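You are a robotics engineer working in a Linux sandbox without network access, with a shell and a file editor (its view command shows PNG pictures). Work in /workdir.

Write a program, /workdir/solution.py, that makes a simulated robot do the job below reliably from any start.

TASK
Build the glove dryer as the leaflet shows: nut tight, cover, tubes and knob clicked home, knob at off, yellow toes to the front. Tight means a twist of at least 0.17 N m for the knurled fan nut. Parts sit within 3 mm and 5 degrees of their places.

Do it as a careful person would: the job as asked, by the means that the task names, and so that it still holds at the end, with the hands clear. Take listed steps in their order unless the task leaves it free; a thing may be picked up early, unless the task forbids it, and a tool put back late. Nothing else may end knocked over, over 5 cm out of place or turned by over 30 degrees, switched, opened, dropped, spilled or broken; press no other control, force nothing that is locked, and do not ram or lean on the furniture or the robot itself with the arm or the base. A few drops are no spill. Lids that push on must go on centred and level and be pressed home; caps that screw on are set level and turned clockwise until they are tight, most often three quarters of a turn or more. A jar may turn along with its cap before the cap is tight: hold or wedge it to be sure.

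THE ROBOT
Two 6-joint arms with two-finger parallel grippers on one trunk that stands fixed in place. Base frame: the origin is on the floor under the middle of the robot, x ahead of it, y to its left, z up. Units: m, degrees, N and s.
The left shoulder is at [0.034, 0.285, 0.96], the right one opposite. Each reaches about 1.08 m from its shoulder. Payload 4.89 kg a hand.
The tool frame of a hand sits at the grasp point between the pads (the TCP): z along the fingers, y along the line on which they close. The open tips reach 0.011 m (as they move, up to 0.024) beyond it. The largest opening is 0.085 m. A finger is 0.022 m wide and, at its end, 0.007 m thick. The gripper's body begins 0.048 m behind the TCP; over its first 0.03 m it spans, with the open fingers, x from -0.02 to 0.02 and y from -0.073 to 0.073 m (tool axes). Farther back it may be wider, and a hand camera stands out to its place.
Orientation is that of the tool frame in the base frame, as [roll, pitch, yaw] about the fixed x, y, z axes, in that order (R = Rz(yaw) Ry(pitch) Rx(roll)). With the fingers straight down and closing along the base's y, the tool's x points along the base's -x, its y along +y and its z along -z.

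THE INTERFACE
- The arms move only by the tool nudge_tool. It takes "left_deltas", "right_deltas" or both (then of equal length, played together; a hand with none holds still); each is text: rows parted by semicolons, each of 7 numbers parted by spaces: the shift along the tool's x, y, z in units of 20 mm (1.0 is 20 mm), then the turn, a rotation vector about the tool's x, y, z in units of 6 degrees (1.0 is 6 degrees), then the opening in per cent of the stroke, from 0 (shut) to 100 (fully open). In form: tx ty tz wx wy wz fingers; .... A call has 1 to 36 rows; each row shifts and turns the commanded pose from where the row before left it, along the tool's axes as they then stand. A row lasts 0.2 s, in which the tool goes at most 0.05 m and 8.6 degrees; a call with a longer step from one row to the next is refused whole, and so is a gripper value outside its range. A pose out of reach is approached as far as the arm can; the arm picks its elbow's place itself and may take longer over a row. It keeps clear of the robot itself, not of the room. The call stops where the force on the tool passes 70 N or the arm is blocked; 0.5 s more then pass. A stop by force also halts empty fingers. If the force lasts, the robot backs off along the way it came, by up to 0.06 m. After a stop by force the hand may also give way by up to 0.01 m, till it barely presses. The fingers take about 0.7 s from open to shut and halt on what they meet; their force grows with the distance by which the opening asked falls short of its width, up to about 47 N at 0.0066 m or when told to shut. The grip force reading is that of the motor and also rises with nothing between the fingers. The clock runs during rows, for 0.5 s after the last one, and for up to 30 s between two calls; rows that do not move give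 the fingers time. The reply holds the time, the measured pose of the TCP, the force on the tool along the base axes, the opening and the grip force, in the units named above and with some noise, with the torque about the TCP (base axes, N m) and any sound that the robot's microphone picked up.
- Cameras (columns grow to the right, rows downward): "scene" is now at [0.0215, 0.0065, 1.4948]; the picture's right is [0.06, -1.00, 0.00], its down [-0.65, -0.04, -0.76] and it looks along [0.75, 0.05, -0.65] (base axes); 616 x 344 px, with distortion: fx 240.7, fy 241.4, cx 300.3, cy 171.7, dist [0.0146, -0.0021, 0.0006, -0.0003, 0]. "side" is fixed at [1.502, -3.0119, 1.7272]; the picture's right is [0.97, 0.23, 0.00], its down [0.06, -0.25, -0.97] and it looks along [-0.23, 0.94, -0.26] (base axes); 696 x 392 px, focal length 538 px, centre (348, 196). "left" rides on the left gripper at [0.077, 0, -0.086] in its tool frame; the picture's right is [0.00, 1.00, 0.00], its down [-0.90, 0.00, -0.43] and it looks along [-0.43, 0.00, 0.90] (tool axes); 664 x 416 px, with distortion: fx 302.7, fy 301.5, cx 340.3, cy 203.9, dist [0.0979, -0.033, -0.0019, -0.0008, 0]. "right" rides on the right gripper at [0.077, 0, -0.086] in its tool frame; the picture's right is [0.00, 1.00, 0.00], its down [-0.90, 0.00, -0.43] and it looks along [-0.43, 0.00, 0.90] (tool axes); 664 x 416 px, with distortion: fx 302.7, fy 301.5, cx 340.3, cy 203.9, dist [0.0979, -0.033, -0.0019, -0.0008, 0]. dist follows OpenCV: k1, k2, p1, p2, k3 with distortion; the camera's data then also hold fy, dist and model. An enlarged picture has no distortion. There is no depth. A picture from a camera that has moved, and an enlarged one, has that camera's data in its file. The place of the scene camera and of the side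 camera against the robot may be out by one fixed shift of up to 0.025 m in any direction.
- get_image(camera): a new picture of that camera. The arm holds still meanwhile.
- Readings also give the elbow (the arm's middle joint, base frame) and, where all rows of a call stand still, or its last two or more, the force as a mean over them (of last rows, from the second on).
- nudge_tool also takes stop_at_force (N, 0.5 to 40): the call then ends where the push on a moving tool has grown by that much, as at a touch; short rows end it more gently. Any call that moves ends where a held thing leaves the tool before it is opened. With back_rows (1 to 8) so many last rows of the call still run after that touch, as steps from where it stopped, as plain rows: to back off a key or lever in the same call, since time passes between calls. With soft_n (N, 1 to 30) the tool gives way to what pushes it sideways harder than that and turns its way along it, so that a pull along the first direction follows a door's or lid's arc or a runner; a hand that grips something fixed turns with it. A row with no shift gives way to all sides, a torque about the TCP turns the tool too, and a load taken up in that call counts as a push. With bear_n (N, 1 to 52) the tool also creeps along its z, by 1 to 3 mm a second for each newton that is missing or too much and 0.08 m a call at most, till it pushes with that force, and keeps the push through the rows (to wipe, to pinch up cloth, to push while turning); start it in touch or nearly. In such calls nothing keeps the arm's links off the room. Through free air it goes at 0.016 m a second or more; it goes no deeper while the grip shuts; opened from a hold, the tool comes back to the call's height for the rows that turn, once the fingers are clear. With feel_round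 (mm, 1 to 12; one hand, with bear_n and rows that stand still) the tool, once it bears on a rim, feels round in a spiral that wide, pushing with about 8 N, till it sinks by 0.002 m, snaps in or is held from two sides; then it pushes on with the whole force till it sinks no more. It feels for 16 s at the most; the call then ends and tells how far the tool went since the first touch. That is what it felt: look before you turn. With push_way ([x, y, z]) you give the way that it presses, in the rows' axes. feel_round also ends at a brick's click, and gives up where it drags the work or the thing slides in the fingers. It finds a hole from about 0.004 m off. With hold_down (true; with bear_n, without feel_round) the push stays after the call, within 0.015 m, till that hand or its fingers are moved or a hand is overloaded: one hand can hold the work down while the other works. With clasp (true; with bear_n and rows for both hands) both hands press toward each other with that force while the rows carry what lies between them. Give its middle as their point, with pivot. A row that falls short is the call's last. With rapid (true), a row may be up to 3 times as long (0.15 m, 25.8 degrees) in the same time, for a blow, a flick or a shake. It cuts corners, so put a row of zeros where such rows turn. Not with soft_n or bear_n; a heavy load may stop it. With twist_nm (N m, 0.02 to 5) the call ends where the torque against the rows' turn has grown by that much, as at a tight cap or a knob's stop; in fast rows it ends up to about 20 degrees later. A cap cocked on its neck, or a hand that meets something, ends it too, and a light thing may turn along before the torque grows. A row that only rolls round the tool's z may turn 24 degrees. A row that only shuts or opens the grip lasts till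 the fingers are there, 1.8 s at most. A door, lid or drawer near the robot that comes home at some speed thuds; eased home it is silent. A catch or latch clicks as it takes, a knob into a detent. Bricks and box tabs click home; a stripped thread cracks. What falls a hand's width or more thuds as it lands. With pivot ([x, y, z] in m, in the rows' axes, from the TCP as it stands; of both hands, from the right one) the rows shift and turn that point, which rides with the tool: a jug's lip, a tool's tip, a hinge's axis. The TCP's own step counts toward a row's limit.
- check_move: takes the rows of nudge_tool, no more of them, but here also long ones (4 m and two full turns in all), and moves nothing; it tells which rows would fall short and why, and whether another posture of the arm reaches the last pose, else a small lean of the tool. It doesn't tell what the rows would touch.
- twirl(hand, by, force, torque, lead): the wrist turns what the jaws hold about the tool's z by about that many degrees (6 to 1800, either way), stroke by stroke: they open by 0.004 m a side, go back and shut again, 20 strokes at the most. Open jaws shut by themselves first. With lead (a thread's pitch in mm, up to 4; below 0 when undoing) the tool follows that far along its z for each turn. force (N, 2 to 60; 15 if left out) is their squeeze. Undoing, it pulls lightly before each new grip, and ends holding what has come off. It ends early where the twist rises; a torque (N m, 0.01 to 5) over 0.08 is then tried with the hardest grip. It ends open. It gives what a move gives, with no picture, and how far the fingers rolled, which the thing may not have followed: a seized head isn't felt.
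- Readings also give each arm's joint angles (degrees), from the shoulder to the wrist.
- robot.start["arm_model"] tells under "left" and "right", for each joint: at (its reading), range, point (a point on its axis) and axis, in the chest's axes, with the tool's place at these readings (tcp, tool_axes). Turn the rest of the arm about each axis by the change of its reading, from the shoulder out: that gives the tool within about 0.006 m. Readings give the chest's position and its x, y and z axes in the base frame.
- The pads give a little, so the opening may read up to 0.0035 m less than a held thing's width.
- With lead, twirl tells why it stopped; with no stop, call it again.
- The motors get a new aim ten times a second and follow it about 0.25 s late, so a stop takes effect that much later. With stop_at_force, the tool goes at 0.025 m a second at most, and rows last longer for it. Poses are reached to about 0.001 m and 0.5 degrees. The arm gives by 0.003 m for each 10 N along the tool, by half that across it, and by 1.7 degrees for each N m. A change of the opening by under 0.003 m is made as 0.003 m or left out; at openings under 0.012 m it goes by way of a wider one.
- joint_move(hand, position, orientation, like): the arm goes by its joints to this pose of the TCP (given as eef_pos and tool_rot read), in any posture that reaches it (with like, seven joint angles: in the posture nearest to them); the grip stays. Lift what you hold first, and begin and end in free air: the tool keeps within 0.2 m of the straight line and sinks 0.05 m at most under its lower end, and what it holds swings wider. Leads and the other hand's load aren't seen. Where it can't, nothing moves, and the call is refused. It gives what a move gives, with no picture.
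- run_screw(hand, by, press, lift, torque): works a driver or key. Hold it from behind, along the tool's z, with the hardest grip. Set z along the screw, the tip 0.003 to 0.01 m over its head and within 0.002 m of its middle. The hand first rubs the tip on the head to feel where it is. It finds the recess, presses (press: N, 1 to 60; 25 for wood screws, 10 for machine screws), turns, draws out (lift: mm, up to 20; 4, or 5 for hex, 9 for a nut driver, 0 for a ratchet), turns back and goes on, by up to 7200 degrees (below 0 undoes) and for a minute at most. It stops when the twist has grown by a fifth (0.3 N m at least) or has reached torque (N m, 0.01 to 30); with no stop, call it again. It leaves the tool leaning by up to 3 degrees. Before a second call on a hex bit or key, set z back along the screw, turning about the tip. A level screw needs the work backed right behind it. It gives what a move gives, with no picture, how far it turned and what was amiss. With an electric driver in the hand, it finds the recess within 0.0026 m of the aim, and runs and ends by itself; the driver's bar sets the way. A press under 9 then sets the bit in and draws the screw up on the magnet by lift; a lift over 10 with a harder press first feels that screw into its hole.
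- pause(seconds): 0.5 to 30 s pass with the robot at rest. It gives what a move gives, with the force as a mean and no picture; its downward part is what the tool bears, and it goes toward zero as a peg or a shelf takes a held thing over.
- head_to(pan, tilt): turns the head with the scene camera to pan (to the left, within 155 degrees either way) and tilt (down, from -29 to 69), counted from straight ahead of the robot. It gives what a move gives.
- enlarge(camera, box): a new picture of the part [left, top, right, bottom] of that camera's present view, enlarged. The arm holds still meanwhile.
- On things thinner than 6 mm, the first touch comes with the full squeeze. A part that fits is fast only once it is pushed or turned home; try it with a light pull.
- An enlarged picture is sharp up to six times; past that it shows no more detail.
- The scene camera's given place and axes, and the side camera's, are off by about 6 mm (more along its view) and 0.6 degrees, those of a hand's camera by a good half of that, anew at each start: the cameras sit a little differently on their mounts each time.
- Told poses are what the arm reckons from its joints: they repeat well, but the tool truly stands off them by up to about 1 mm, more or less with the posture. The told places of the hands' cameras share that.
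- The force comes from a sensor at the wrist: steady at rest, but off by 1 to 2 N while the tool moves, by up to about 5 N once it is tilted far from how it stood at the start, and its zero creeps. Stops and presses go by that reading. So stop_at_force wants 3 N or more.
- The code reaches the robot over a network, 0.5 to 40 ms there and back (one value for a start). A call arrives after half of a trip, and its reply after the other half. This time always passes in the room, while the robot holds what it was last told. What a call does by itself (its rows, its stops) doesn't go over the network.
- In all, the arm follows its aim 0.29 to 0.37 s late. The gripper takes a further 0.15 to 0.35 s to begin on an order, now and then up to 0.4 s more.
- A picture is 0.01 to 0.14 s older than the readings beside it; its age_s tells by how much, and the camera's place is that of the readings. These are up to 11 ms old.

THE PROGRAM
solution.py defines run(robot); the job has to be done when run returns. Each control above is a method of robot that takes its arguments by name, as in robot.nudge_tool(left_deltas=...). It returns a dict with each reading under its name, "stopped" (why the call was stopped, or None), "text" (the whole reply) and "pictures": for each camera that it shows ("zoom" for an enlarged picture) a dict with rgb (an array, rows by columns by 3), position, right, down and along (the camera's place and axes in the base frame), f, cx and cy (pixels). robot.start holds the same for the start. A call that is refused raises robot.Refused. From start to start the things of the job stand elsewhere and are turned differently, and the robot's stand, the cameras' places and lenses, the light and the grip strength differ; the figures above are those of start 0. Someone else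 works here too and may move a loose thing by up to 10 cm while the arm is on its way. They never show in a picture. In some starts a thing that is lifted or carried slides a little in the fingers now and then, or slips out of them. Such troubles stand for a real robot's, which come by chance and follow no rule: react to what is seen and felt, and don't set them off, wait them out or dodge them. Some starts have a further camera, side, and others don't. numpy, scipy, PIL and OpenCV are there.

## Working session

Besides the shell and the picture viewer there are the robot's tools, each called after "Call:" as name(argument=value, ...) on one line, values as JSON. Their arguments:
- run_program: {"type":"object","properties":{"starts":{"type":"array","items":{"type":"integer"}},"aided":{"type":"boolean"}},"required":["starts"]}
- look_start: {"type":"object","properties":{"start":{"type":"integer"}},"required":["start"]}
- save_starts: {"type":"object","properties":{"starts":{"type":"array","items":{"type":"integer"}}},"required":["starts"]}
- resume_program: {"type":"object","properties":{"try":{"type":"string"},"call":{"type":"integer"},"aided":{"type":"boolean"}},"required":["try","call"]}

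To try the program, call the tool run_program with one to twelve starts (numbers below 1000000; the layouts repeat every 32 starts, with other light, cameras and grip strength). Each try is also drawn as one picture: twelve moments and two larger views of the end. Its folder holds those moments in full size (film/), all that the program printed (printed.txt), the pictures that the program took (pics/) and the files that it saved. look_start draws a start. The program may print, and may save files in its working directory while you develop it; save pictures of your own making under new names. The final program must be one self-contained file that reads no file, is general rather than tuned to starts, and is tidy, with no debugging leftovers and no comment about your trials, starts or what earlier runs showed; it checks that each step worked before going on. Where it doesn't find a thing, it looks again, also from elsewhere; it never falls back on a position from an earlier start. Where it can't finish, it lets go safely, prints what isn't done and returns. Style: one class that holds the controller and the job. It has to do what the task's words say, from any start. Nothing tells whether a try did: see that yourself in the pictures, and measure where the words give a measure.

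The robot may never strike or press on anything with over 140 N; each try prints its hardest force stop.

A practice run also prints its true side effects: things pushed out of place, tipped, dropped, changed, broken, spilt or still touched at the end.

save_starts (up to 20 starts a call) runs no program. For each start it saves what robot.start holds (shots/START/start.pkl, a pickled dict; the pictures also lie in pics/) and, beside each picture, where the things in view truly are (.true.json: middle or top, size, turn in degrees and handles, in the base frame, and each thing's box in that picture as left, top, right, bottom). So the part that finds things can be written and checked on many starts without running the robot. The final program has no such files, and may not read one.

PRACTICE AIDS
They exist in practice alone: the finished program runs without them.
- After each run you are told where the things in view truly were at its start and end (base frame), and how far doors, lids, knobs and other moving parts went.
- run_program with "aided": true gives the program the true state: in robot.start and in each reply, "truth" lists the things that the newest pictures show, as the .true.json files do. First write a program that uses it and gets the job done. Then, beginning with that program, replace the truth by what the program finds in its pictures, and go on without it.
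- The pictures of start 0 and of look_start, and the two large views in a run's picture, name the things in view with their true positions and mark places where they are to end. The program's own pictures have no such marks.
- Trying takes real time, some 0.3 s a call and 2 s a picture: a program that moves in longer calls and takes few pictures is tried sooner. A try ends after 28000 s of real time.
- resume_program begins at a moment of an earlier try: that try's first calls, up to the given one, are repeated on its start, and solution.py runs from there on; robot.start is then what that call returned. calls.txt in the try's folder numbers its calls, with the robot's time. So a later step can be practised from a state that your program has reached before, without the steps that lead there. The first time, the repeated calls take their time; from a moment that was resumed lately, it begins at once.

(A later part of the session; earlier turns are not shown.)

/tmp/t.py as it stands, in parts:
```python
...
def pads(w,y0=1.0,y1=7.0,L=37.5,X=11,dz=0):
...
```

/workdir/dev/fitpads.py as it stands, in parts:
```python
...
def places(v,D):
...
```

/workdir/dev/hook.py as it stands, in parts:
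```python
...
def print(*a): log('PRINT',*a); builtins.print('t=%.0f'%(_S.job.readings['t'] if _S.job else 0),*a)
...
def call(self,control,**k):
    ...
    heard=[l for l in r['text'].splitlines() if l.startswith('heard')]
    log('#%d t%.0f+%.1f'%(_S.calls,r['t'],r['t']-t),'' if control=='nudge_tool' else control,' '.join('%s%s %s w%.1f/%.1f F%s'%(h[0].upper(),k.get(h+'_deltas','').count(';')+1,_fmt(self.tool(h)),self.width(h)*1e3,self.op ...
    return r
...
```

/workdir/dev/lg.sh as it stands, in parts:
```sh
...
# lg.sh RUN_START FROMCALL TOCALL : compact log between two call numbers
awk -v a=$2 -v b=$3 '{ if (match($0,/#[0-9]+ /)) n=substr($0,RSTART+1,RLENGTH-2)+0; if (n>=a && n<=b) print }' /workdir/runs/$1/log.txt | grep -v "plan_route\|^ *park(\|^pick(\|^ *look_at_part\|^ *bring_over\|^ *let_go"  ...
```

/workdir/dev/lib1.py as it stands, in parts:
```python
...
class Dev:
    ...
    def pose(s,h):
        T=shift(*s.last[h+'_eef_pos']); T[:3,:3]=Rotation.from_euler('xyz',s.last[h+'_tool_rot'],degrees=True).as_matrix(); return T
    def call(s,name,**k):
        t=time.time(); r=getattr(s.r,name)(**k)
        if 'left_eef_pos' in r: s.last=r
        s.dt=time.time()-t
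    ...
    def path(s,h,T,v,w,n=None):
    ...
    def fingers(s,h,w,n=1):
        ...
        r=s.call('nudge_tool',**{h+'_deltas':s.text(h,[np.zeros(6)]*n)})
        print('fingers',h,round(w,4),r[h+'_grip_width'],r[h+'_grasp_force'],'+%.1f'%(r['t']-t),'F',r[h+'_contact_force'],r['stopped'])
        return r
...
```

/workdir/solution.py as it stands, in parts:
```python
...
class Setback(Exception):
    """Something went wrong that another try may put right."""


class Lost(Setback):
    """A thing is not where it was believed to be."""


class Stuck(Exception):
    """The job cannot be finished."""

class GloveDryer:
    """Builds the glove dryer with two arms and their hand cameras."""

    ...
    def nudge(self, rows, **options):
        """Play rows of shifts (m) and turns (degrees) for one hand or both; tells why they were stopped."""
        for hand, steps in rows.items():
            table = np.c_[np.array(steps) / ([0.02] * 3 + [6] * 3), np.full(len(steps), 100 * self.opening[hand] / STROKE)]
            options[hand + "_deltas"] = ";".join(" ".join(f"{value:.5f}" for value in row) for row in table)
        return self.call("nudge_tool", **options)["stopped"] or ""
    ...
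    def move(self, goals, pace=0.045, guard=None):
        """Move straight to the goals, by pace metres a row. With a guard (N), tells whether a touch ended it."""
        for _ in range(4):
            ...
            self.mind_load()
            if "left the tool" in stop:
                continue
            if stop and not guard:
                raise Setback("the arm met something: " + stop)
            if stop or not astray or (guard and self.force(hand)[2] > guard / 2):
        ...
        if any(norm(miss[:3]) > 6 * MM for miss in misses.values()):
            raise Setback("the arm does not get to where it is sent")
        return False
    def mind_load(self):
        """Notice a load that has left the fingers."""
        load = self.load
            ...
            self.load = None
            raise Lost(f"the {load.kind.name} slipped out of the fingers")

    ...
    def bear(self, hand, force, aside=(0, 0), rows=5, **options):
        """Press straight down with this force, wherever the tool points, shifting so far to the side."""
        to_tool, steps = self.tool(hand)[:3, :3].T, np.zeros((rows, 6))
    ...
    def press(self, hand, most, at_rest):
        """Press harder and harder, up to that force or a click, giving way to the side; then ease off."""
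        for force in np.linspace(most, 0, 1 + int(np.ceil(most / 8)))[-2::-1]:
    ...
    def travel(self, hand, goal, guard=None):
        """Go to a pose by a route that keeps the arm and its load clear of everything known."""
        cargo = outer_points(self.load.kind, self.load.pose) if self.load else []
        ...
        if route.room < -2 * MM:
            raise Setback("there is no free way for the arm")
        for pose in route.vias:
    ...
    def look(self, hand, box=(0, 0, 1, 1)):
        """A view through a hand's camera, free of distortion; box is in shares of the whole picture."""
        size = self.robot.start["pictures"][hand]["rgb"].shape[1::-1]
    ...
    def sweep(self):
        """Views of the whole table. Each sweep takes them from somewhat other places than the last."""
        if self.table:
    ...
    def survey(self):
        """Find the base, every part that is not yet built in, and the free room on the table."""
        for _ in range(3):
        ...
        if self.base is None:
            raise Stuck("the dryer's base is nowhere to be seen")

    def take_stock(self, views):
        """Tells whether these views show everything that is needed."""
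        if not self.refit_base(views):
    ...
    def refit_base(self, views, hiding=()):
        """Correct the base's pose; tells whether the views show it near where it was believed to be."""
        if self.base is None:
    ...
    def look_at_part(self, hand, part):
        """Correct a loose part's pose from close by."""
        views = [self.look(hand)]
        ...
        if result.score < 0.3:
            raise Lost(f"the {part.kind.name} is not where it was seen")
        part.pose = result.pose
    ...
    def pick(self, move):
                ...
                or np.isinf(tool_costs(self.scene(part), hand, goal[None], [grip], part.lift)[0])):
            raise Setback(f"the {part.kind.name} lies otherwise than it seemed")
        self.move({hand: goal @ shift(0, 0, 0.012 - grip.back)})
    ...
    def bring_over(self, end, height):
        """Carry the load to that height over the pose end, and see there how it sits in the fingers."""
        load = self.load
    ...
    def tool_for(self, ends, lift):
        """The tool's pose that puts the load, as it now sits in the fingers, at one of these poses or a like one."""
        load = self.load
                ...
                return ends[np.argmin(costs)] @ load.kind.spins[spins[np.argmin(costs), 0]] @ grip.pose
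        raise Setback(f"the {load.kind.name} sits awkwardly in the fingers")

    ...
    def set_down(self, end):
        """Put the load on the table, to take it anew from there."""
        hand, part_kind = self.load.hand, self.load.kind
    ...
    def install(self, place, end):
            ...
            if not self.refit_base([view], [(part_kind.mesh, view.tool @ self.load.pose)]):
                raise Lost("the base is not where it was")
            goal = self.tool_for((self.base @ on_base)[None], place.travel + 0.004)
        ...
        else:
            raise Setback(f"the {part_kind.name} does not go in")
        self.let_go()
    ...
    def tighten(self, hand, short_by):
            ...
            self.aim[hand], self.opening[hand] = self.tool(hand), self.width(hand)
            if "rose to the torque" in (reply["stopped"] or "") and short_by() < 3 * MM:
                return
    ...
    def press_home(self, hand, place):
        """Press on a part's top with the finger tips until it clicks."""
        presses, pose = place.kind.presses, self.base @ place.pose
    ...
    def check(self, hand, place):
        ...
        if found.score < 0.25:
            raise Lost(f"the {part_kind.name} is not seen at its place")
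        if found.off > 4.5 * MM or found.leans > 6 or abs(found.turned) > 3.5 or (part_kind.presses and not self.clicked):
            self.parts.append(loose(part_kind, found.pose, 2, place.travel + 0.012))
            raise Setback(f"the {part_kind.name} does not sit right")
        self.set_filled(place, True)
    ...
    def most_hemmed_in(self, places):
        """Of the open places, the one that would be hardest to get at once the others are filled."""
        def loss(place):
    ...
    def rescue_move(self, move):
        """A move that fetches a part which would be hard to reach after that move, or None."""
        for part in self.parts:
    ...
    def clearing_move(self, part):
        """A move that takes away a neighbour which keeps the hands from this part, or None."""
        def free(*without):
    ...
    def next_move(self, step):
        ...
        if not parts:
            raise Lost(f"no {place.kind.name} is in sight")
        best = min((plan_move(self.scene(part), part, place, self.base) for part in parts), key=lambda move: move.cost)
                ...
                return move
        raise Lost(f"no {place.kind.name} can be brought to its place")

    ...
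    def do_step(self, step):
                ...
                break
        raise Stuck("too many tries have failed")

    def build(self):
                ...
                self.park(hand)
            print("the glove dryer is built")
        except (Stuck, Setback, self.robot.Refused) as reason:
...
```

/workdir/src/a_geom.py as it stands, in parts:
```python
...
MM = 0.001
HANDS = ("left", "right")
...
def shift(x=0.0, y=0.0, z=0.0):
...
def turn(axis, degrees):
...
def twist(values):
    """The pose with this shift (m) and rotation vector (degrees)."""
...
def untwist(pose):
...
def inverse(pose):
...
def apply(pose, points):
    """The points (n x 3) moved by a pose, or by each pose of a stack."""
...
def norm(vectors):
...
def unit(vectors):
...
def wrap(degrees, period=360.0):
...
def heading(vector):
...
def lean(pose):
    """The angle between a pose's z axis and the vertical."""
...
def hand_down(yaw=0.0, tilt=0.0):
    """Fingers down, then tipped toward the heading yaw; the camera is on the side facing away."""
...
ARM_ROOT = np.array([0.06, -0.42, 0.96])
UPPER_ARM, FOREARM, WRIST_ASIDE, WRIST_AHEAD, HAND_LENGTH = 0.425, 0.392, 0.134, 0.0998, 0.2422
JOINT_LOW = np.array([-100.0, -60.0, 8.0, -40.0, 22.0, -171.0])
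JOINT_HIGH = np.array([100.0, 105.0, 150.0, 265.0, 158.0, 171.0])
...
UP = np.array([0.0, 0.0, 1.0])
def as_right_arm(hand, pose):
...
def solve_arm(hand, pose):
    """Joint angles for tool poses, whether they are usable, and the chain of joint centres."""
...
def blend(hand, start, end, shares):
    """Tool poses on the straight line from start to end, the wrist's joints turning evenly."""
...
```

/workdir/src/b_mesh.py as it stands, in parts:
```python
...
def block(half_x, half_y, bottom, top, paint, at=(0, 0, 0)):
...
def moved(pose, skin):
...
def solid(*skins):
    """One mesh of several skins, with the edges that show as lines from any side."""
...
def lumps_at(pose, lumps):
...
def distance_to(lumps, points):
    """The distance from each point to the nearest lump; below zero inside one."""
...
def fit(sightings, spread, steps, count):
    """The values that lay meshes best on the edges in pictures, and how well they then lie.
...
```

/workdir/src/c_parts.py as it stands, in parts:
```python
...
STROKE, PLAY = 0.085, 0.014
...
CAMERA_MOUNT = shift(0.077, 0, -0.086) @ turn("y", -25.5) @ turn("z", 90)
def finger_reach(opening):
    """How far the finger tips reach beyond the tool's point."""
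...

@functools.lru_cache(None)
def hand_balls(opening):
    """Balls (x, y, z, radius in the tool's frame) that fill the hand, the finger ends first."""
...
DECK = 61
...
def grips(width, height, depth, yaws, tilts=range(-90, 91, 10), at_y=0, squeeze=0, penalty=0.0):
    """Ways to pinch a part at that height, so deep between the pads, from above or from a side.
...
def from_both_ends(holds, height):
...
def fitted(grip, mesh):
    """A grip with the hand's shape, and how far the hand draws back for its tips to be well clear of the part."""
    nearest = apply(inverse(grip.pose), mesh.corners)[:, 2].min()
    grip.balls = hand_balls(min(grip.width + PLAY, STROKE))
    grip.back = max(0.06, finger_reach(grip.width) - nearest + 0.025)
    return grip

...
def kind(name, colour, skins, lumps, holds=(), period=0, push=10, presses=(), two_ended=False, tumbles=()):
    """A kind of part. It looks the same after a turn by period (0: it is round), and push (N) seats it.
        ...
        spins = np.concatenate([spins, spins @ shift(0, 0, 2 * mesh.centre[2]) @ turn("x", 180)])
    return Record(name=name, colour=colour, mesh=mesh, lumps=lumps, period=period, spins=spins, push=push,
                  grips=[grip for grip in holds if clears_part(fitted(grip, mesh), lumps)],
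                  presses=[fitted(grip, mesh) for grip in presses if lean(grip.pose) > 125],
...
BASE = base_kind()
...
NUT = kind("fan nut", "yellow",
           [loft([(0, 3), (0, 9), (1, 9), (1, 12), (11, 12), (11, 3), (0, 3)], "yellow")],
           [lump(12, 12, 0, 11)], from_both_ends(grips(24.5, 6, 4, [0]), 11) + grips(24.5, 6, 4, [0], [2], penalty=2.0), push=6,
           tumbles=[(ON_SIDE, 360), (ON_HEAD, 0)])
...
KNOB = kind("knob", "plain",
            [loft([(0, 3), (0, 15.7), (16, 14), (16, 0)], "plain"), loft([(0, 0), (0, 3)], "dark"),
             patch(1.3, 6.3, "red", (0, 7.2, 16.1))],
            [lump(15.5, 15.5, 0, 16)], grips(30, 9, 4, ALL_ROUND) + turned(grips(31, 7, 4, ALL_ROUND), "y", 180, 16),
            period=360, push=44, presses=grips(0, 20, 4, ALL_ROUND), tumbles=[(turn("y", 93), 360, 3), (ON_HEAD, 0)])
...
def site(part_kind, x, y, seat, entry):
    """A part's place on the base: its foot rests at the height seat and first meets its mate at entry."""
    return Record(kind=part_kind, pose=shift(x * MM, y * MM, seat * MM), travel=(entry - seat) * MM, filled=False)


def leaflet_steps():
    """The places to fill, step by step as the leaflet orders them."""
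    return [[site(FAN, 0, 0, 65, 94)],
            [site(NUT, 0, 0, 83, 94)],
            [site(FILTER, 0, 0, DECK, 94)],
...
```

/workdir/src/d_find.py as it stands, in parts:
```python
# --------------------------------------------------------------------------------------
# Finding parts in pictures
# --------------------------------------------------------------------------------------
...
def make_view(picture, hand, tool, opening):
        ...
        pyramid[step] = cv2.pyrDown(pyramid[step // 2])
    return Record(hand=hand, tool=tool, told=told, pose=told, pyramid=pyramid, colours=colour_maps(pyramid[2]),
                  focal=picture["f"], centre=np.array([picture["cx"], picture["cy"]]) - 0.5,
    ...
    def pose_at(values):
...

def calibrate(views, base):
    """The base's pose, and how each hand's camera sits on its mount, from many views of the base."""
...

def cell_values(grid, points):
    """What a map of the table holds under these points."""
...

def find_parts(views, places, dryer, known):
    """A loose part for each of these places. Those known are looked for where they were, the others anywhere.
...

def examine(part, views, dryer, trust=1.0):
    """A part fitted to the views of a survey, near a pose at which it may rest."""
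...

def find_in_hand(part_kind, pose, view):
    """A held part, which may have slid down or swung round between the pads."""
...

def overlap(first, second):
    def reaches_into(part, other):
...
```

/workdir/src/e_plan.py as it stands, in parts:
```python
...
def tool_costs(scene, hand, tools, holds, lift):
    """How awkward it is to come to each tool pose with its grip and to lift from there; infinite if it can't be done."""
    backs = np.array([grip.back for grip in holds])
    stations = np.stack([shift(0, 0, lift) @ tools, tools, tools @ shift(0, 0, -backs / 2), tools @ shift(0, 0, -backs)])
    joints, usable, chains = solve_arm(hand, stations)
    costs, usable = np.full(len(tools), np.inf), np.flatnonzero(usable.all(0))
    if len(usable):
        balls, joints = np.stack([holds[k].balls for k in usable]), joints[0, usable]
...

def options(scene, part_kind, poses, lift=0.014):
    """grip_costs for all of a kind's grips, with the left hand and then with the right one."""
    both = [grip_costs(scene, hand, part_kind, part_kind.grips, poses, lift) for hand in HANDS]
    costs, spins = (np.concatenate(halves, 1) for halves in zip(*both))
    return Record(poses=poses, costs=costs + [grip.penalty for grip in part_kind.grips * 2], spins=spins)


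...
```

```bash
cd /workdir && mkdir -p old && cp -r src old/src_c4 && python3 - <<'E'
import re
def sub(f,a,b,n=1):
    s=open(f).read(); assert s.count(a)>=1,(f,a); open(f,'w').write(s.replace(a,b) if n==0 else s.replace(a,b,n))
sub('src/a_geom.py','JOINT_LOW = np.array([-100.0, -60.0, 8.0,','JOINT_LOW = np.array([-100.0, -60.0, 6.0,')
# ---- parts
sub('src/c_parts.py','''@functools.lru_cache(None)
def hand_balls''','''def finger_pads(opening):
    """The two pads as the hand's camera sees them, in the tool's frame."""
    half, tip = opening / 2 / MM, finger_reach(opening) / MM - 3.5
    return solid(*(block(10, thickness / 2, tip - 34.1, tip, "dark", (0.65, side * (half + middle), 0))
                   for side in (-1, 1) for middle, thickness in ((0.65, 1.9), (4.3, 5.4))))


@functools.lru_cache(None)
def hand_balls''')
sub('src/c_parts.py','''    """A grip with the hand's shape, and how far the hand draws back for its tips to be well clear of the part."""
    nearest = apply(inverse(grip.pose), mesh.corners)[:, 2].min()
    grip.balls = hand_balls(min(grip.width + PLAY, STROKE))
    grip.back = max(0.06, finger_reach(grip.width) - nearest + 0.025)
''','''    """A grip with the hand's shape, and how far the hand draws back to be clear of the part and to view it."""
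    opening = min(grip.width + PLAY, STROKE)
    grip.balls = hand_balls(opening)
    grip.clear = finger_reach(opening) - apply(inverse(grip.pose), mesh.corners)[:, 2].min() + 5 * MM
    grip.back = max(0.06, grip.clear + 0.02)
''')
sub('src/c_parts.py','period=period, spins=spins, push=push,\n','period=period, spins=spins, push=push, two_ended=two_ended,\n')
sub('src/c_parts.py','from_both_ends(grips(24.5, 6, 4, [0]), 11) + grips(24.5, 6, 4, [0], [2], penalty=2.0), push=6,','from_both_ends(grips(24.5, 6, 4, [0]), 11), push=6,')
sub('src/c_parts.py','''    """A part's place on the base: its foot rests at the height seat and first meets its mate at entry."""
    return Record(kind=part_kind, pose=shift(x * MM, y * MM, seat * MM), travel=(entry - seat) * MM, filled=False)
''','''    """A part's place on the base: its foot rests at the height seat and first meets its mate at entry.

    A filled place is fast once its part has clicked or is screwed on, and checked once its views
    have shown the part to sit right; mends counts how often the part was pushed or turned for that.
    """
    return Record(kind=part_kind, pose=shift(x * MM, y * MM, seat * MM), travel=(entry - seat) * MM,
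                  filled=False, fast=False, checked=False, views=[], mends=0)
''')
# ---- find
sub('src/d_find.py','''return Record(hand=hand, tool=tool, told=told,''','''return Record(hand=hand, tool=tool, opening=opening, told=told,''')
s=open('src/d_find.py').read()
a=s.index('def calibrate('); b=s.index('def cell_values')
s=s[:a]+'''def calibrate(base_views, pad_views, base):
    """The base's pose, and how each hand's camera sits on its mount, from views of the base and the finger pads."""
    mounts = {hand: np.eye(4) for hand in HANDS}

    def base_at(values):
        return base @ twist(np.r_[values[:3], 0, 0, values[3]])

    def mount_at(values, hand):
        return mounts[hand] @ twist(values[4 + 6 * HANDS.index(hand):][:6])

    def sighting(view, mesh, screens, pose_at):
        return Record(mesh=mesh, view=view, screens=screens,
                      place=lambda values: inverse(view.told @ mount_at(values, view.hand)) @ pose_at(values))

    of_base = [sighting(view, BASE.mesh, view.fingers, base_at) for view in base_views]
    of_pads = [sighting(view, finger_pads(view.opening), view.fingers[:0], lambda _, view=view: view.tool) for view in pad_views]
    for sightings, steps in ((of_base, (8, 4, 2, 2)), (of_base + of_pads, (4, 2, 2, 1, 1))):
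        values = fit(sightings, [5 * MM] * 3 + [2] + ([3 * MM] * 3 + [0.4] * 3) * 2, steps, 400).values
        base, mounts = base_at(values), {hand: mount_at(values, hand) for hand in HANDS}
    return base, mounts


'''+s[b:]
a=s.index('def find_parts('); b=s.index('def examine(')
s=s[:a]+'''def find_parts(views, places, dryer, known, doubted, anywhere):
    """A loose part for each of these places. Those known are looked for where they were.

    The others are looked for as parts are laid out on a table or, with anywhere, also fallen over or on
    the dryer. A find counts for less where a close look has failed to show such a part (doubted).
    """
    found, missing = [], [place.kind for place in places]

    def accept(candidates):
        candidates = list(candidates)
        for part, other in itertools.product(candidates, doubted):
            if part.kind is other.kind and norm((part.pose - other.pose)[:3, 3]) < 8 * MM:
                part.score *= 0.7
        for part in sorted(candidates, key=lambda part: -part.score * (1.15 if part.kind is LONG_TUBE else 1)):
            index = next((k for k, other in enumerate(missing) if other is part.kind), None)
            if part.score > 0.25 and index is not None and not any(overlap(part, other) for other in found):
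                found.append(part)
                del missing[index]

    accept(examine(part, views, dryer) for part in known)
    height = dryer.pose[2, 3]
    over_table, over_deck = (distance_to(dryer.lumps, grid_points(height + up * MM)) for up in (10, DECK + 10))
    tops = [level_top(views, height, "wood", over_table > 5 * MM)]
    if anywhere and missing:
        tops.append(level_top(views, height + DECK * MM, "green", (over_table < 0) & (over_deck > 3 * MM)))
    guesses = []
    for part_kind in {entry.name: entry for entry in missing}.values():
        rests = part_kind.rests if anywhere or part_kind in (SHORT_TUBE, LONG_TUBE) else part_kind.rests[:1]
        for top, rest in itertools.product(tops, rests):
            for pose in likely_poses(part_kind, rest, top, 30):
                ground = cell_values(top.bare, fence(apply(pose, part_kind.mesh.corners)[:, :2], 12 * MM))
                trust = ramp(np.mean(ground > 0.2), 0.25, 0.65) if top is tops[0] else 0.9
                guesses.append((loose(part_kind, pose, rest.wobble), trust * (1 if rest is rests[0] else 0.95)))
        guesses += [(loose(part_kind, dryer.pose @ place.pose @ shift(0, 0, up), 4, place.travel + 0.012), 0.95)
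                    for place in places if anywhere and place.kind is part_kind for up in (0, place.travel)]
    accept(examine(part, views, dryer, trust) for part, trust in guesses
           if trust > 0.4 and not any(overlap(part, other) for other in found))
    return found


'''+s[b:]
a=s.index('def find_in_hand('); b=s.index('def overlap(')
s=s[:a]+'''def best_fit(mesh, starts, views, spread, **options):
    return max((locate(mesh, start, views, spread, (2, 2, 1, 1), count=200, **options) for start in starts),
               key=lambda result: result.score)


def find_in_hand(part_kind, pose, view):
    """A held part, which may have slid down or swung round between the pads."""
    mesh, pinch = part_kind.mesh, view.tool @ shift(0, 0, 0.015)
    across = unit(np.cross(pinch[:3, 1], UP))
    frame = pinch.copy()
    frame[:3, :3] = np.stack([across, np.cross(UP, across), UP], -1)
    slides = shift(0, 0, -np.arange(0, min(0.04, 1.6 * mesh.centre[2]), 0.006)) @ pose
    best = best_fit(mesh, [pose], [view], [1.2, 0.5, 0, 0.3, 0.3, 0.3, 3], frame=frame)
    slid = best_fit(mesh, slides, [view], [0.7, 0.5, 3, 0.3, 2, 0.3, 3], frame=frame)
    change = inverse(frame) @ slid.pose @ inverse(pose) @ frame
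    if (change[2, 3] < -3 * MM or lean(change) > 3.5) and slid.score > max(best.score - 0.03, 0.35):
        best = slid
    if best.score < 0.4:
        swings = pinch @ turn("y", [-40, -30, -20, -10, 10, 20, 30, 40]) @ inverse(pinch)
        swung = best_fit(mesh, (swings[:, None] @ slides[::2]).reshape(-1, 4, 4), [view], [3, 0.5, 3, 0.3, 4, 0.3, 1], frame=frame)
        if swung.score > max(best.score + 0.12, 0.42):
            best = swung
    return best


def find_at_place(place, dryer, views):
    """A part at its place on the dryer, with how far it is beside and above it (m), leans and is turned (degrees)."""
    part_kind, pose, hiding = place.kind, dryer.pose @ place.pose, [(dryer.mesh, dryer.pose)]
    mesh, spread = part_kind.mesh, [0.8, 0.8, 3, 1, 1, 5 * bool(part_kind.period), 3]
    starts = pose @ shift(0, 0, np.arange(0, 0.001 if place.fast else place.travel + 0.004, 0.006))
    if part_kind is KNOB:
        starts = [turn_to_mark(start, views) for start in starts]
    best = best_fit(mesh, starts, views, spread, hiding=hiding)
    if part_kind in (GLOVE, BOOT) and best.score < 0.45:
        best = best_fit(mesh, [best.pose, *pose @ turn("z", np.arange(15, part_kind.period, 15))], views, spread, hiding=hiding)
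    miss = inverse(pose) @ best.pose
    offset = apply(miss, [mesh.centre])[0] - mesh.centre
    best.beside, best.above, best.leans = norm(offset[:2]), offset[2], lean(miss)
    best.turned = wrap(heading(miss[:3, 0]), part_kind.period) if part_kind in (KNOB, GLOVE, BOOT) else 0.0
    return best


'''+s[b:]
open('src/d_find.py','w').write(s)
# ---- plan
sub('src/e_plan.py','''    backs = np.array([grip.back for grip in holds])
    stations = np.stack([shift(0, 0, lift) @ tools, tools, tools @ shift(0, 0, -backs / 2), tools @ shift(0, 0, -backs)])
    joints, usable, chains = solve_arm(hand, stations)
    costs, usable = np.full(len(tools), np.inf), np.flatnonzero(usable.all(0))
''','''    backs = np.array([(0, grip.clear / 2, grip.clear, grip.back) for grip in holds]).T
    stations = np.concatenate([[shift(0, 0, lift) @ tools], tools @ shift(0, 0, -backs)])
    joints, usable, chains = solve_arm(hand, stations)
    costs, usable = np.full(len(tools), np.inf), np.flatnonzero(usable[:-1].all(0))
''')
sub('src/e_plan.py','''def options(scene, part_kind, poses, lift=0.014):
    """grip_costs for all of a kind's grips, with the left hand and then with the right one."""
    both = [grip_costs(scene, hand, part_kind, part_kind.grips, poses, lift) for hand in HANDS]
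    costs, spins = (np.concatenate(halves, 1) for halves in zip(*both))
    return Record(poses=poses, costs=costs + [grip.penalty for grip in part_kind.grips * 2], spins=spins)
''','''def options(scene, part_kind, poses, lift=0.014, holds=None):
    """grip_costs for these holds or all of a kind's grips, with the left hand and then with the right one."""
    holds = holds or part_kind.grips
    both = [grip_costs(scene, hand, part_kind, holds, poses, lift) for hand in HANDS]
    costs, spins = (np.concatenate(halves, 1) for halves in zip(*both))
    return Record(poses=poses, costs=costs + [grip.penalty for grip in holds * 2], spins=spins)


def best_hold(scene, part_kind, holds, poses, lift):
    """The hand and grip that suit a part best at all of these poses, and its first pose spun to suit; or None."""
    found = options(scene, part_kind, np.stack(poses), lift, holds)
    choice = np.argmin(found.costs.sum(0))
    if np.isinf(found.costs[:, choice]).any():
        return None
    return HANDS[choice // len(holds)], holds[choice % len(holds)], poses[0] @ part_kind.spins[found.spins[0, choice]]
''')
E
cat > src/f_job.py <<'E'


# --------------------------------------------------------------------------------------
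# The controller and the job
# --------------------------------------------------------------------------------------

# Stations of the left hand (x, y, yaw, tilt) for looking over the table; the right one mirrors them.
SURVEY = [(0.50, 0.14, -15, 0), (0.66, 0.14, 20, 0), (0.78, 0.14, -20, 5), (0.83, 0.16, 0, 22),
          (0.83, 0.38, -20, 18), (0.74, 0.40, 20, 0), (0.62, 0.40, -25, 0), (0.48, 0.38, 15, 0)]
SURVEY_HEIGHT = 1.12
PARKED = shift(0.42, -0.45, SURVEY_HEIGHT) @ hand_down()
THREAD_LENGTH, NUT_TORQUE = 5.4 * MM, 0.26
SIDEWAYS_GIVE = 0.25 * MM


class Setback(Exception):
    """Something went wrong that another try may put right."""


class Lost(Setback):
    """A thing is not where it was believed to be."""


class Stuck(Exception):
    """The job cannot be finished."""


class GloveDryer:
    """Builds the glove dryer with two arms and their hand cameras."""

    def __init__(self, robot):
        self.robot = robot
        self.readings = robot.start
        self.aim = {hand: self.tool(hand) for hand in HANDS}
        self.opening = {hand: STROKE for hand in HANDS}
        self.steps = leaflet_steps()
        self.places = [place for step in self.steps for place in step]
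        self.mounts = self.base = self.table = self.load = self.worked_on = None
        self.built = BASE.mesh
        self.parts, self.doubted = [], []
        self.sweeps, self.up_to_date = 0, False

    # ----- What stands where -----------------------------------------------------------

    def open_places(self):
        return [place for place in self.places if not place.filled]

    def dryer(self, filled=(), empty=None):
        """The base with what is built onto it; its lumps take further places as filled, or one as empty."""
        lumps = lumps_at(self.base, BASE.lumps)
        for place in [place for place in self.places if place.filled and place is not empty] + list(filled):
            lumps += lumps_at(self.base @ place.pose, place.kind.lumps)
        return Record(pose=self.base, mesh=self.built, lumps=lumps)

    def scene(self, *without, **places):
        """What stands on the table, leaving out some loose parts."""
        lumps = self.dryer(**places).lumps
        for part in self.parts:
            if not any(part is other for other in without):
                lumps += lumps_at(part.pose, part.kind.lumps)
        return Record(table=self.table, lumps=lumps)

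    def forget(self, part):
        self.parts = [other for other in self.parts if other is not part]

    def set_filled(self, place, filled):
        place.filled = filled
        self.built = solid(BASE.mesh.skin, *(moved(other.pose, other.kind.mesh.skin) for other in self.places if other.filled))

    # ----- The arms --------------------------------------------------------------------

    def call(self, control, **arguments):
        try:
            reply = getattr(self.robot, control)(**arguments)
        except self.robot.Refused as refusal:
            raise Setback(f"the robot refuses: {refusal}") from None
        if "left_eef_pos" in reply:
            self.readings = reply
        if self.worked_on and any(line.startswith("heard") and "snap" in line for line in reply["text"].splitlines()):
            self.worked_on.fast = True
        return reply

    def tool(self, hand):
        pose = shift(*self.readings[hand + "_eef_pos"])
        pose[:3, :3] = Rotation.from_euler("xyz", self.readings[hand + "_tool_rot"], degrees=True).as_matrix()
        return pose

    def width(self, hand):
        return self.readings[hand + "_grip_width"]

    def force(self, hand):
        return np.array(self.readings[hand + "_contact_force"])

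    def is_gripping(self, hand):
        return self.width(hand) > 4 * MM and self.readings[hand + "_grasp_force"] > 1

    def nudge(self, rows, **options):
        """Play rows of shifts (m) and turns (degrees) for one hand or both; tells why they were stopped."""
        for hand, steps in rows.items():
            table = np.c_[np.array(steps) / ([0.02] * 3 + [6] * 3), np.full(len(steps), 100 * self.opening[hand] / STROKE)]
            options[hand + "_deltas"] = ";".join(" ".join(f"{value:.5f}" for value in row) for row in table)
        return self.call("nudge_tool", **options)["stopped"] or ""

    def rows_to(self, goals, pace):
        count = max(1, int(max(norm((goal - self.aim[hand])[:3, 3]) for hand, goal in goals.items()) / pace))
        while True:
            paths = {hand: blend(hand, self.aim[hand], goal, np.linspace(0, 1, count + 1)) for hand, goal in goals.items()}
            rows = {hand: np.array([untwist(step) for step in inverse(path[:-1]) @ path[1:]]) for hand, path in paths.items()}
            excess = max(max(norm(steps[:, :3]).max() / pace, norm(steps[:, 3:]).max() / 8.2) for steps in rows.values())
            if excess <= 1:
                return rows
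            count = max(count + 1, int(count * excess))

    def move(self, goals, pace=0.045, guard=None):
        """Move straight to the goals, by pace metres a row. With a guard (N), tells whether a touch ended it."""
        for _ in range(4):
            rows, stop = self.rows_to(goals, pace), ""
            for first in range(0, len(next(iter(rows.values()))), 36):
                stop = stop or self.nudge({hand: steps[first:first + 36] for hand, steps in rows.items()},
                                          **({"stop_at_force": guard} if guard else {}))
            misses = {hand: untwist(inverse(goal) @ self.tool(hand)) for hand, goal in goals.items()}
            astray = any(norm(miss[:3]) > 2 * MM or norm(miss[3:]) > 1.5 for miss in misses.values())
            for hand, goal in goals.items():
                self.aim[hand] = self.tool(hand) if stop or astray else goal @ twist(0.3 * misses[hand])
            self.mind_load()
            if "left the tool" in stop:
                continue
            if stop and not guard:
                raise Lost("the arm met something")
            if stop or not astray or (guard and abs(self.force(hand)[2]) > guard / 2):
                return bool(stop) or astray
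        if any(norm(miss[:3]) > 6 * MM for miss in misses.values()):
            raise Setback("the arm does not get to where it is sent")
        return False

    def mind_load(self):
        """Notice a load that has left the fingers."""
        load = self.load
        if load and not self.is_gripping(load.hand):
            self.load = None
            raise Lost(f"the {load.kind.name} slipped out of the fingers")

    def set_fingers(self, hand, opening):
        self.opening[hand] = min(opening, STROKE)
        for _ in range(3):
            if not self.nudge({hand: np.zeros((1, 6))}):
                return
            self.aim[hand] = self.tool(hand)

    def bear(self, hand, force, aside=(0, 0), rows=5, **options):
        """Press straight down with this force, wherever the tool points, shifting so far to the side."""
        to_tool, steps = self.tool(hand)[:3, :3].T, np.zeros((rows, 6))
        steps[0, :3] = to_tool @ [*aside, 0]
        self.nudge({hand: steps}, bear_n=force, push_way=(to_tool @ -UP).tolist(), **options)
        self.aim[hand] = self.tool(hand)

    def press(self, hand, most, at_rest):
        """Press harder and harder, up to that force or a click, giving way to the side; then ease off."""
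        for force in np.linspace(most, 0, 1 + int(np.ceil(most / 8)))[-2::-1]:
            if not self.worked_on.fast:
                self.bear(hand, float(force), np.clip(self.force(hand) - at_rest, -6, 6)[:2] * SIDEWAYS_GIVE)
        if most > 8:
            self.bear(hand, 3, rows=6)

    def pull_to(self, hand, goal):
        """Move gently to a pose; tells whether the hand and its load came free."""
        for _ in range(3):
            if not self.move({hand: goal}, 3.5 * MM, guard=8):
                return True
            if self.force(hand)[2] < -7:
                break
        return False

    def travel(self, hand, goal, guard=None):
        """Go to a pose by a route that keeps the arm and its load clear of everything known."""
        cargo = outer_points(self.load.kind, self.load.pose) if self.load else []
        route = plan_route(self.scene(), hand, self.aim[hand], goal, self.opening[hand], cargo)
        if route.room < -2 * MM:
            raise Setback("there is no free way for the arm")
        for pose in route.vias:
            if not np.allclose(pose, self.aim[hand], atol=4 * MM) and not np.allclose(pose, goal):
                self.move({hand: pose})
        return self.move({hand: goal}, guard=guard)

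    def park(self, hand):
        parked = as_right_arm(hand, PARKED)
        if norm((self.aim[hand] - parked)[:3, 3]) > 0.1:
            self.travel(hand, parked)

    def make_way_for(self, hand):
        self.park(HANDS[1 - HANDS.index(hand)])

    # ----- Looking ---------------------------------------------------------------------

    def look(self, hand, box=(0, 0, 1, 1)):
        """A view through a hand's camera, free of distortion; box is in shares of the whole picture."""
        size = self.robot.start["pictures"][hand]["rgb"].shape[1::-1]
        reply = self.call("enlarge", camera=hand, box=np.rint(np.tile(size, 2) * box).astype(int).tolist())
        view = make_view(reply["pictures"]["zoom"], hand, self.tool(hand), self.width(hand))
        if self.mounts:
            view.pose = view.told @ self.mounts[hand]
        return view

    def sweep(self):
        """Views of the whole table. Each sweep takes them from somewhat other places than the last."""
        if self.table:
            for hand in HANDS:
                self.park(hand)
        aside, swing = [(0, 0), (0.04, 14), (-0.03, -14)][self.sweeps % 3]
        self.sweeps += 1
        self.opening, views = {hand: STROKE for hand in HANDS}, []
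        for x, y, yaw, tilt in SURVEY:
            station = raised("left", shift(x, y + aside, SURVEY_HEIGHT) @ hand_down(yaw + swing, tilt), 0)
            self.move({"left": station, "right": as_right_arm("left", station)})
            views += [self.look(hand, box) for hand in HANDS for box in ((0, 0, 0.6, 0.6), (0.4, 0, 1, 0.6))]
        return views

    def survey(self):
        """Find the base, every part that is not yet built in, and the free room on the table."""
        for _ in range(3):
            if self.take_stock(self.sweep()):
                break
        if not self.mounts:
            raise Stuck("the dryer's base is nowhere to be seen")
        self.up_to_date = True

    def take_stock(self, views):
        """Tells whether these views show everything that is needed."""
        if not self.refit_base(views):
            base = find_base(views, self.built)
            if not base:
                return False
            self.base = base.pose
        if not self.mounts:
            self.table = map_table(views, self.base[2, 3], self.dryer().lumps)
            base_views, pad_views = (left + right for left, right in zip(*map(self.view_base, HANDS)))
            self.base, self.mounts = calibrate(base_views + best_views(views, BASE.mesh, self.base, 8), pad_views, self.base)
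            for view in views:
                view.pose = view.told @ self.mounts[view.hand]
        self.parts = find_parts(views, self.open_places(), self.dryer(), self.parts, self.doubted, self.sweeps > 1)
        self.table = map_table(views, self.base[2, 3], self.scene().lumps)
        for place in self.places:
            if place.filled and not place.checked:
                place.views = best_views(views, place.kind.mesh, self.base @ place.pose, 6)
        return len(self.parts) == len(self.open_places())

    def view_base(self, hand):
        """Views of the base from well above the parts, with the camera turned several ways, and views of the pads."""
        self.make_way_for(hand)
        middle = self.base[:3, 3] + [0, 0, 0.07]
        ahead = heading(middle - as_right_arm(hand, shift(*ARM_ROOT))[:3, 3])
        views, pad_views = [], []
        for swing, steepest, roll in ((0, 10, -60), (-30, 30, 0), (25, 48, 20), (0, 10, 70)):
            for tilt in range(steepest, 70, 5):
                camera = shift(*middle) @ hand_down(ahead + swing, tilt) @ turn("z", 90 + roll) @ shift(0, 0, -0.33)
                pose = camera @ turn("x", -14) @ inverse(CAMERA_MOUNT)
                if (pose[2, 3] > self.base[2, 3] + 0.21 and solve_arm(hand, pose)[1]
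                        and not plan_route(self.scene(), hand, self.aim[hand], pose, STROKE, []).vias):
                    self.move({hand: pose})
                    views.append(self.look(hand, (0.22, 0.02, 0.81, 0.61)))
                    if len(pad_views) < 2:
                        pad_views.append(self.look(hand, (0.21, 0.4, 0.81, 1)))
                    break
        return views, pad_views or [self.look(hand, (0.21, 0.4, 0.81, 1))]

    def refit_base(self, views, hiding=()):
        """Correct the base's pose; tells whether the views show it near where it was believed to be."""
        if self.base is None:
            return False
        views = best_views(views, BASE.mesh, self.base, 8) if len(views) > 1 else views
        for spread, steps in (([2, 2, 0, 0, 0, 0.5, 0], (2, 1, 1)), ([15, 15, 0, 0, 0, 4, 0], (8, 8, 4, 4, 2, 1))):
            result = locate(self.built, self.base, views, spread, steps, hiding, count=500)
            if result.support > 0.33 and result.seen > 30:
                self.base = result.pose
                return True
        return False

    def look_at_part(self, hand, part):
        """Correct a loose part's pose from close by."""
        views = [self.look(hand)]
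        pose = turn_to_mark(part.pose, views) if part.kind is KNOB else part.pose
        result = locate(part.kind.mesh, pose, views, doubt_about(part), (2, 2, 1, 1), [(self.built, self.base)], count=200)
        if result.score < 0.3:
            self.forget(part)
            self.doubted.append(part)
            raise Lost(f"the {part.kind.name} is not where it was seen")
        part.pose = result.pose

    # ----- Handling one part -------------------------------------------------------------

    def stand_off(self, hand, grip, pose):
        """Bring the open hand to where it views a part, ready for that grip."""
        self.make_way_for(hand)
        self.opening[hand] = min(grip.width + PLAY, STROKE)
        self.travel(hand, raised(hand, pose @ grip.pose @ shift(0, 0, -grip.back), 0))

    def close_on(self, hand, grip, part_kind, pose):
        """Go in from the stand-off and take hold of a part."""
        goal = pose @ grip.pose
        self.move({hand: goal @ shift(0, 0, -grip.clear)})
        if self.move({hand: goal}, 5 * MM, guard=6) and norm((self.tool(hand) - goal)[:3, 3]) > 2.5 * MM:
            raise Lost(f"the fingers met something at the {part_kind.name}")
        self.set_fingers(hand, grip.squeeze)
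        if not self.is_gripping(hand) or not -6.5 * MM < self.width(hand) - grip.width < 3 * MM:
            self.set_fingers(hand, grip.width + PLAY)
            raise Lost(f"the fingers did not close on the {part_kind.name} as they should")
        miss = (inverse(self.tool(hand)) @ goal)[:3, 3]
        self.load = Record(kind=part_kind, hand=hand, grip=grip, pose=shift(miss[0], 0, miss[2]) @ inverse(grip.pose))

    def pick(self, move):
        hand, grip, part = move.hand, move.grip, move.part
        part.pose = move.start
        self.stand_off(hand, grip, part.pose)
        self.look_at_part(hand, part)
        goal = part.pose @ grip.pose
        if (norm(untwist(inverse(self.aim[hand]) @ goal)[3:]) > 20
                or np.isinf(tool_costs(self.scene(part), hand, goal[None], [grip], part.lift)[0])):
            raise Setback(f"the {part.kind.name} lies otherwise than it seemed")
        self.close_on(hand, grip, part.kind, part.pose)
        self.forget(part)
        if not self.pull_to(hand, shift(0, 0, part.lift) @ goal):
            for place in self.open_places():
                if place.kind is part.kind and norm((self.base @ place.pose - part.pose)[:2, 3]) < 6 * MM:
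                    self.set_filled(place, True)
            self.let_go()
            raise Lost(f"the {part.kind.name} does not come free")

    def bring_over(self, end, height):
        """Carry the load to that height over the pose end, and see there how it sits in the fingers."""
        load = self.load
        goal = end @ inverse(load.pose)
        self.travel(load.hand, raised(load.hand, goal, goal[2, 3] + height))
        view = self.look(load.hand)
        result = find_in_hand(load.kind, view.tool @ load.pose, view)
        if result.score > 0.3:
            load.pose = inverse(view.tool) @ result.pose
        return view

    def tool_for(self, ends, lift):
        """The tool's pose that puts the load, as it now sits in the fingers, at one of these poses or a like one."""
        load = self.load
        grip = fitted(Record(pose=inverse(load.pose), width=load.grip.width), load.kind.mesh)
        for as_it_is in (True, False)[len(ends) > 1:]:
            costs, spins = grip_costs(self.scene(), load.hand, load.kind, [grip], ends, lift, as_it_is)
            if np.isfinite(costs).any():
                return ends[np.argmin(costs)] @ load.kind.spins[spins[np.argmin(costs), 0]] @ grip.pose
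        raise Setback(f"the {load.kind.name} sits awkwardly in the fingers")

    def let_go(self):
        """Open the fingers and draw back to the stand-off. Returns the pose at which the load is left."""
        load, hand, self.load = self.load, self.load.hand, None
        tool, grip = self.tool(hand), fitted(Record(pose=inverse(load.pose), width=load.grip.width), load.kind.mesh)
        self.set_fingers(hand, grip.width + PLAY)
        self.aim[hand], stand_off = self.tool(hand), tool @ shift(0, 0, -grip.back)
        if not np.allclose(raised(hand, stand_off, 0), stand_off):
            self.move({hand: tool @ shift(0, 0, -grip.clear)}, 0.012)
        self.move({hand: raised(hand, stand_off, 0)}, 0.012)
        return tool @ load.pose

    def set_down(self, end):
        """Put the load on the table, to take it anew from there."""
        hand, part_kind = self.load.hand, self.load.kind
        self.bring_over(end, 0.045)
        goal = self.tool_for(end[None], 0.008)
        end = goal @ self.load.pose
        if not self.travel(hand, shift(0, 0, 0.008) @ goal, guard=6):
            self.move({hand: shift(0, 0, -0.003) @ goal}, 1.2 * MM, guard=3.5)
        end[:2, 3] = self.let_go()[:2, 3]
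        self.parts.append(loose(part_kind, end, 0 if part_kind.two_ended or lean(end) < 1 else 6))

    def install(self, place, end):
        """Put the load in its place and seat it."""
        hand, part_kind, on_base = self.load.hand, place.kind, inverse(self.base) @ end
        self.worked_on = place
        for _ in range(3):
            view = self.bring_over(self.base @ on_base, place.travel + 0.035)
            if not self.refit_base([view], [(part_kind.mesh, view.tool @ self.load.pose)]):
                raise Lost("the base is not where it was")
            goal = self.tool_for((self.base @ on_base)[None], place.travel + 0.004)
            on_base = inverse(self.base) @ goal @ self.load.pose
            if self.insert(place, goal) or not self.pull_to(hand, raised(hand, self.aim[hand], goal[2, 3] + place.travel + 0.012)):
                break
        else:
            raise Setback(f"the {part_kind.name} does not go in")
        self.set_filled(place, True)
        self.let_go()
        place.views, place.mends = [self.look(hand)], 0

    def insert(self, place, goal):
        """Lower the load to the goal, feeling for the way in where it catches; tells whether it went in."""
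        hand, part_kind = self.load.hand, place.kind
        rests_at = THREAD_LENGTH if part_kind is NUT else 0
        in_by = place.travel - 3 * MM if part_kind is CARTRIDGE else rests_at + (3.2 if part_kind is NUT else 5) * MM

        def is_in():
            return place.fast or self.tool(hand)[2, 3] - goal[2, 3] < in_by

        if self.travel(hand, shift(0, 0, place.travel + 0.004) @ goal, guard=6):
            return False
        at_rest = self.force(hand)
        self.move({hand: shift(0, 0, rests_at - 2 * MM) @ goal}, 1.6 * MM, guard=4)
        for _ in range(2):
            if not is_in():
                self.bear(hand, 10, rows=3, feel_round=4)
        if not is_in():
            return False
        self.press(hand, part_kind.push, at_rest)
        if part_kind is NUT:
            place.fast = self.tighten(hand)
            return place.fast
        return True

    def tighten(self, hand):
        """Run the nut down its thread until it resists with more than the twist asked for; else undo it."""
        top = self.tool(hand)[2, 3]
        for _ in range(4):
            stop = self.call("twirl", hand=hand, by=900, force=20, torque=NUT_TORQUE, lead=1.0)["stopped"] or ""
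            self.aim[hand], self.opening[hand], descent = self.tool(hand), self.width(hand), top - self.tool(hand)[2, 3]
            if "rose to the torque" in stop:
                if descent > THREAD_LENGTH / 2:
                    return True
                break
        self.call("twirl", hand=hand, by=-min(1800, 200 + round(360 * descent / MM)), force=30, lead=-1.0)
        self.aim[hand] = self.tool(hand)
        self.set_fingers(hand, 0)
        return False

    # ----- Making sure that a part is home -------------------------------------------------

    def secure(self, place):
        """Judge a part at its place by the newest views of it; push it, turn it or take it as loose if it is not home."""
        part_kind, views, place.views = place.kind, place.views, []
        if not views:
            raise Lost(f"the {part_kind.name} has to be looked at again")
        self.worked_on = place
        self.set_filled(place, False)
        self.refit_base(views, [(part_kind.mesh, self.base @ place.pose)])
        found = find_at_place(place, self.dryer(), views)
        if found.score < 0.25 and (part_kind is KNOB or not place.fast):
            self.set_filled(place, place.fast)
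            raise Lost(f"the {part_kind.name} is not seen at its place")
        if not place.fast and (found.beside > 3.5 * MM or found.leans > 6 or place.mends > 2):
            self.parts.append(loose(part_kind, found.pose, 2, place.travel + 0.012))
            raise Setback(f"the {part_kind.name} does not sit right")
        self.set_filled(place, True)
        leeway = min(place.mends, 2)
        if part_kind.presses and not place.fast:
            self.press_home(place, found.above)
        elif abs(found.turned) > 2 + leeway or (not place.fast and found.above > (2.5 + leeway) * MM):
            self.adjust(place, found)
        else:
            place.checked = True

    def press_home(self, place, above):
        """Press on a part's top with the finger tips until it clicks."""
        place.mends += 1
        hold = best_hold(self.scene(empty=place), place.kind, place.kind.presses, [self.base @ place.pose], 0.02)
        if not hold:
            raise Lost(f"the {place.kind.name} cannot be pressed home")
        hand, grip, pose = hold
        goal = pose @ grip.pose
        self.make_way_for(hand)
        self.set_fingers(hand, grip.width)
        self.travel(hand, raised(hand, goal, goal[2, 3] + max(above, 0) + 0.014))
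        at_rest = self.force(hand)
        self.move({hand: shift(0, 0, -4 * MM) @ goal}, 2 * MM, guard=4)
        self.press(hand, 51, at_rest)
        self.move({hand: shift(0, 0, 0.01) @ self.aim[hand]}, 4 * MM)
        self.opening[hand] = 0.05
        self.move({hand: raised(hand, self.aim[hand] @ shift(0, 0, -0.04), 0)}, 0.012)
        place.views = [self.look(hand)]

    def adjust(self, place, found):
        """Take hold of a part where it sits, turn it toward its proper heading and push it down."""
        place.mends += 1
        part_kind, axis = place.kind, self.base @ place.pose
        pose, by = axis @ shift(0, 0, max(found.above, 0)) @ turn("z", found.turned), -np.clip(found.turned, -40, 40)
        hold = best_hold(self.scene(empty=place), part_kind, part_kind.grips, [pose, pose @ turn("z", by)], 0)
        if not hold:
            raise Lost(f"the {part_kind.name} cannot be put right")
        hand, grip, pose = hold
        self.stand_off(hand, grip, pose)
        self.close_on(hand, grip, part_kind, pose)
        self.load.seated = True
        at_rest = self.force(hand)
        self.move({hand: axis @ turn("z", by) @ inverse(axis) @ self.aim[hand]}, 1 * MM, guard=10)
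        if not place.fast:
            self.press(hand, min(37, 2 * part_kind.push), at_rest)
        self.let_go()
        place.views = [self.look(hand)]

    # ----- The job -----------------------------------------------------------------------

    def most_hemmed_in(self, places):
        """Of the open places, the one that would be hardest to get at once the others are filled."""
        def loss(place):
            now, later = (site_options(self.scene(filled=filled), place, self.base).costs.min()
                          for filled in ([], [other for other in places if other is not place]))
            return min(later, 50) - 0.9 * min(now, 50)

        return max(places, key=loss) if len(places) > 1 else places[0]

    def move_aside(self, part):
        place = next(place for place in self.open_places() if place.kind is part.kind)
        return plan_move(self.scene(part), part, place, self.base, by_way_of_table=True)

    def rescue_move(self, move):
        """A move that fetches a part which would be hard to reach after that move, or None."""
        for part in self.parts:
            if part is not move.part and norm((part.pose - self.base)[:2, 3]) < 0.35:
                now, later = (options(self.scene(part, move.part, filled=filled), part.kind, part.pose[None]).costs.min()
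                              for filled in ([], [move.place]))
                if later > now + 4:
                    rescue = self.move_aside(part)
                    if np.isfinite(rescue.cost):
                        return rescue
        return None

    def clearing_move(self, part):
        """A move that takes away a neighbour which keeps the hands from this part, or None."""
        def free(*without):
            return np.isfinite(options(self.scene(part, *without), part.kind, part.pose[None]).costs.min())

        for other in sorted(self.parts, key=lambda other: norm((other.pose - part.pose)[:2, 3]))[1:6]:
            if not free() and free(other):
                move = self.move_aside(other)
                if np.isfinite(move.cost):
                    return move
        return None

    def next_move(self, step):
        place = self.most_hemmed_in([place for place in step if not place.filled])
        parts = [part for part in self.parts if part.kind is place.kind]
        if not parts:
            raise Lost(f"no {place.kind.name} is in sight")
        best = min((plan_move(self.scene(part), part, place, self.base) for part in parts), key=lambda move: move.cost)
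        if np.isfinite(best.cost):
            return best.place and self.rescue_move(best) or best
        for part in parts:
            move = self.clearing_move(part)
            if move:
                return move
        raise Lost(f"no {place.kind.name} can be brought to its place")

    def carry_out(self, move):
        self.pick(move)
        if move.place:
            self.install(move.place, move.end)
        else:
            self.set_down(move.end)

    def free_hands(self):
        """After a setback: draw the hands away from what they are near, and put the load on the table."""
        if self.load:
            hand, part_kind, lifted = self.load.hand, self.load.kind, self.aim[self.load.hand][2, 3] + 0.03
            if self.load.seated or not self.pull_to(hand, raised(hand, self.aim[hand], min(lifted, SURVEY_HEIGHT))):
                self.let_go()
                return
            ends = np.concatenate([resting_places(self.scene(), part_kind, rest, 6) for rest in part_kind.rests])
            self.set_down(self.tool_for(ends, 0.015) @ self.load.pose)
        for hand in HANDS:
            if self.aim[hand][2, 3] < SURVEY_HEIGHT - 0.06:
                self.move({hand: raised(hand, self.aim[hand] @ shift(0, 0, -0.05), 0)}, 0.012, guard=15)

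    def do_step(self, step):
        """Fill and check the places of one step, getting over setbacks on the way."""
        setbacks, tidy = 0, True
        for _ in range(20 + 10 * len(step)):
            if all(place.checked for place in step):
                return
            try:
                if not tidy:
                    self.free_hands()
                    tidy = True
                if not self.up_to_date:
                    self.survey()
                unchecked = [place for place in self.places if place.filled and not place.checked]
                if unchecked:
                    self.secure(unchecked[0])
                else:
                    self.carry_out(self.next_move(step))
            except Setback as trouble:
                print("trying again, as", trouble)
                setbacks, tidy = setbacks + 1, False
                self.up_to_date &= not isinstance(trouble, Lost)
                if setbacks > 6 + len(step):
                    break
        raise Stuck("too many tries have failed")

    def withdraw(self):
        """Leave the hands empty and clear of the work."""
        for _ in range(3):
            try:
                if self.load:
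                    self.free_hands()
                for hand in HANDS if self.table else ():
                    self.park(hand)
                return
            except Setback as trouble:
                print("withdrawing:", trouble)

    def build(self):
        try:
            for step in self.steps:
                self.do_step(step)
            # What a later step may have brushed against is checked once more.
            for place in self.places:
                place.checked, place.mends = place.kind not in (KNOB, CARTRIDGE, GLOVE, BOOT), 0
            self.up_to_date = False
            self.do_step(self.places)
            print("the glove dryer is built")
        except Stuck as reason:
            print(f"stopped, as {reason}; not done:", ", ".join(place.kind.name for place in self.places if not place.checked))
        self.withdraw()


def run(robot):
    GloveDryer(robot).build()
E
python3 - <<'E'
f='/workdir/src/f_job.py'; s=open(f).read()
s=s.replace('''        self.load = Record(kind=part_kind, hand=hand, grip=grip, pose=shift(miss[0], 0, miss[2]) @ inverse(grip.pose))''','''        self.load = Record(kind=part_kind, hand=hand, grip=grip, seated=False,
                           pose=shift(miss[0], 0, miss[2]) @ inverse(grip.pose))''')
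open(f,'w').write(s)
E
```

```text
(no output)
```

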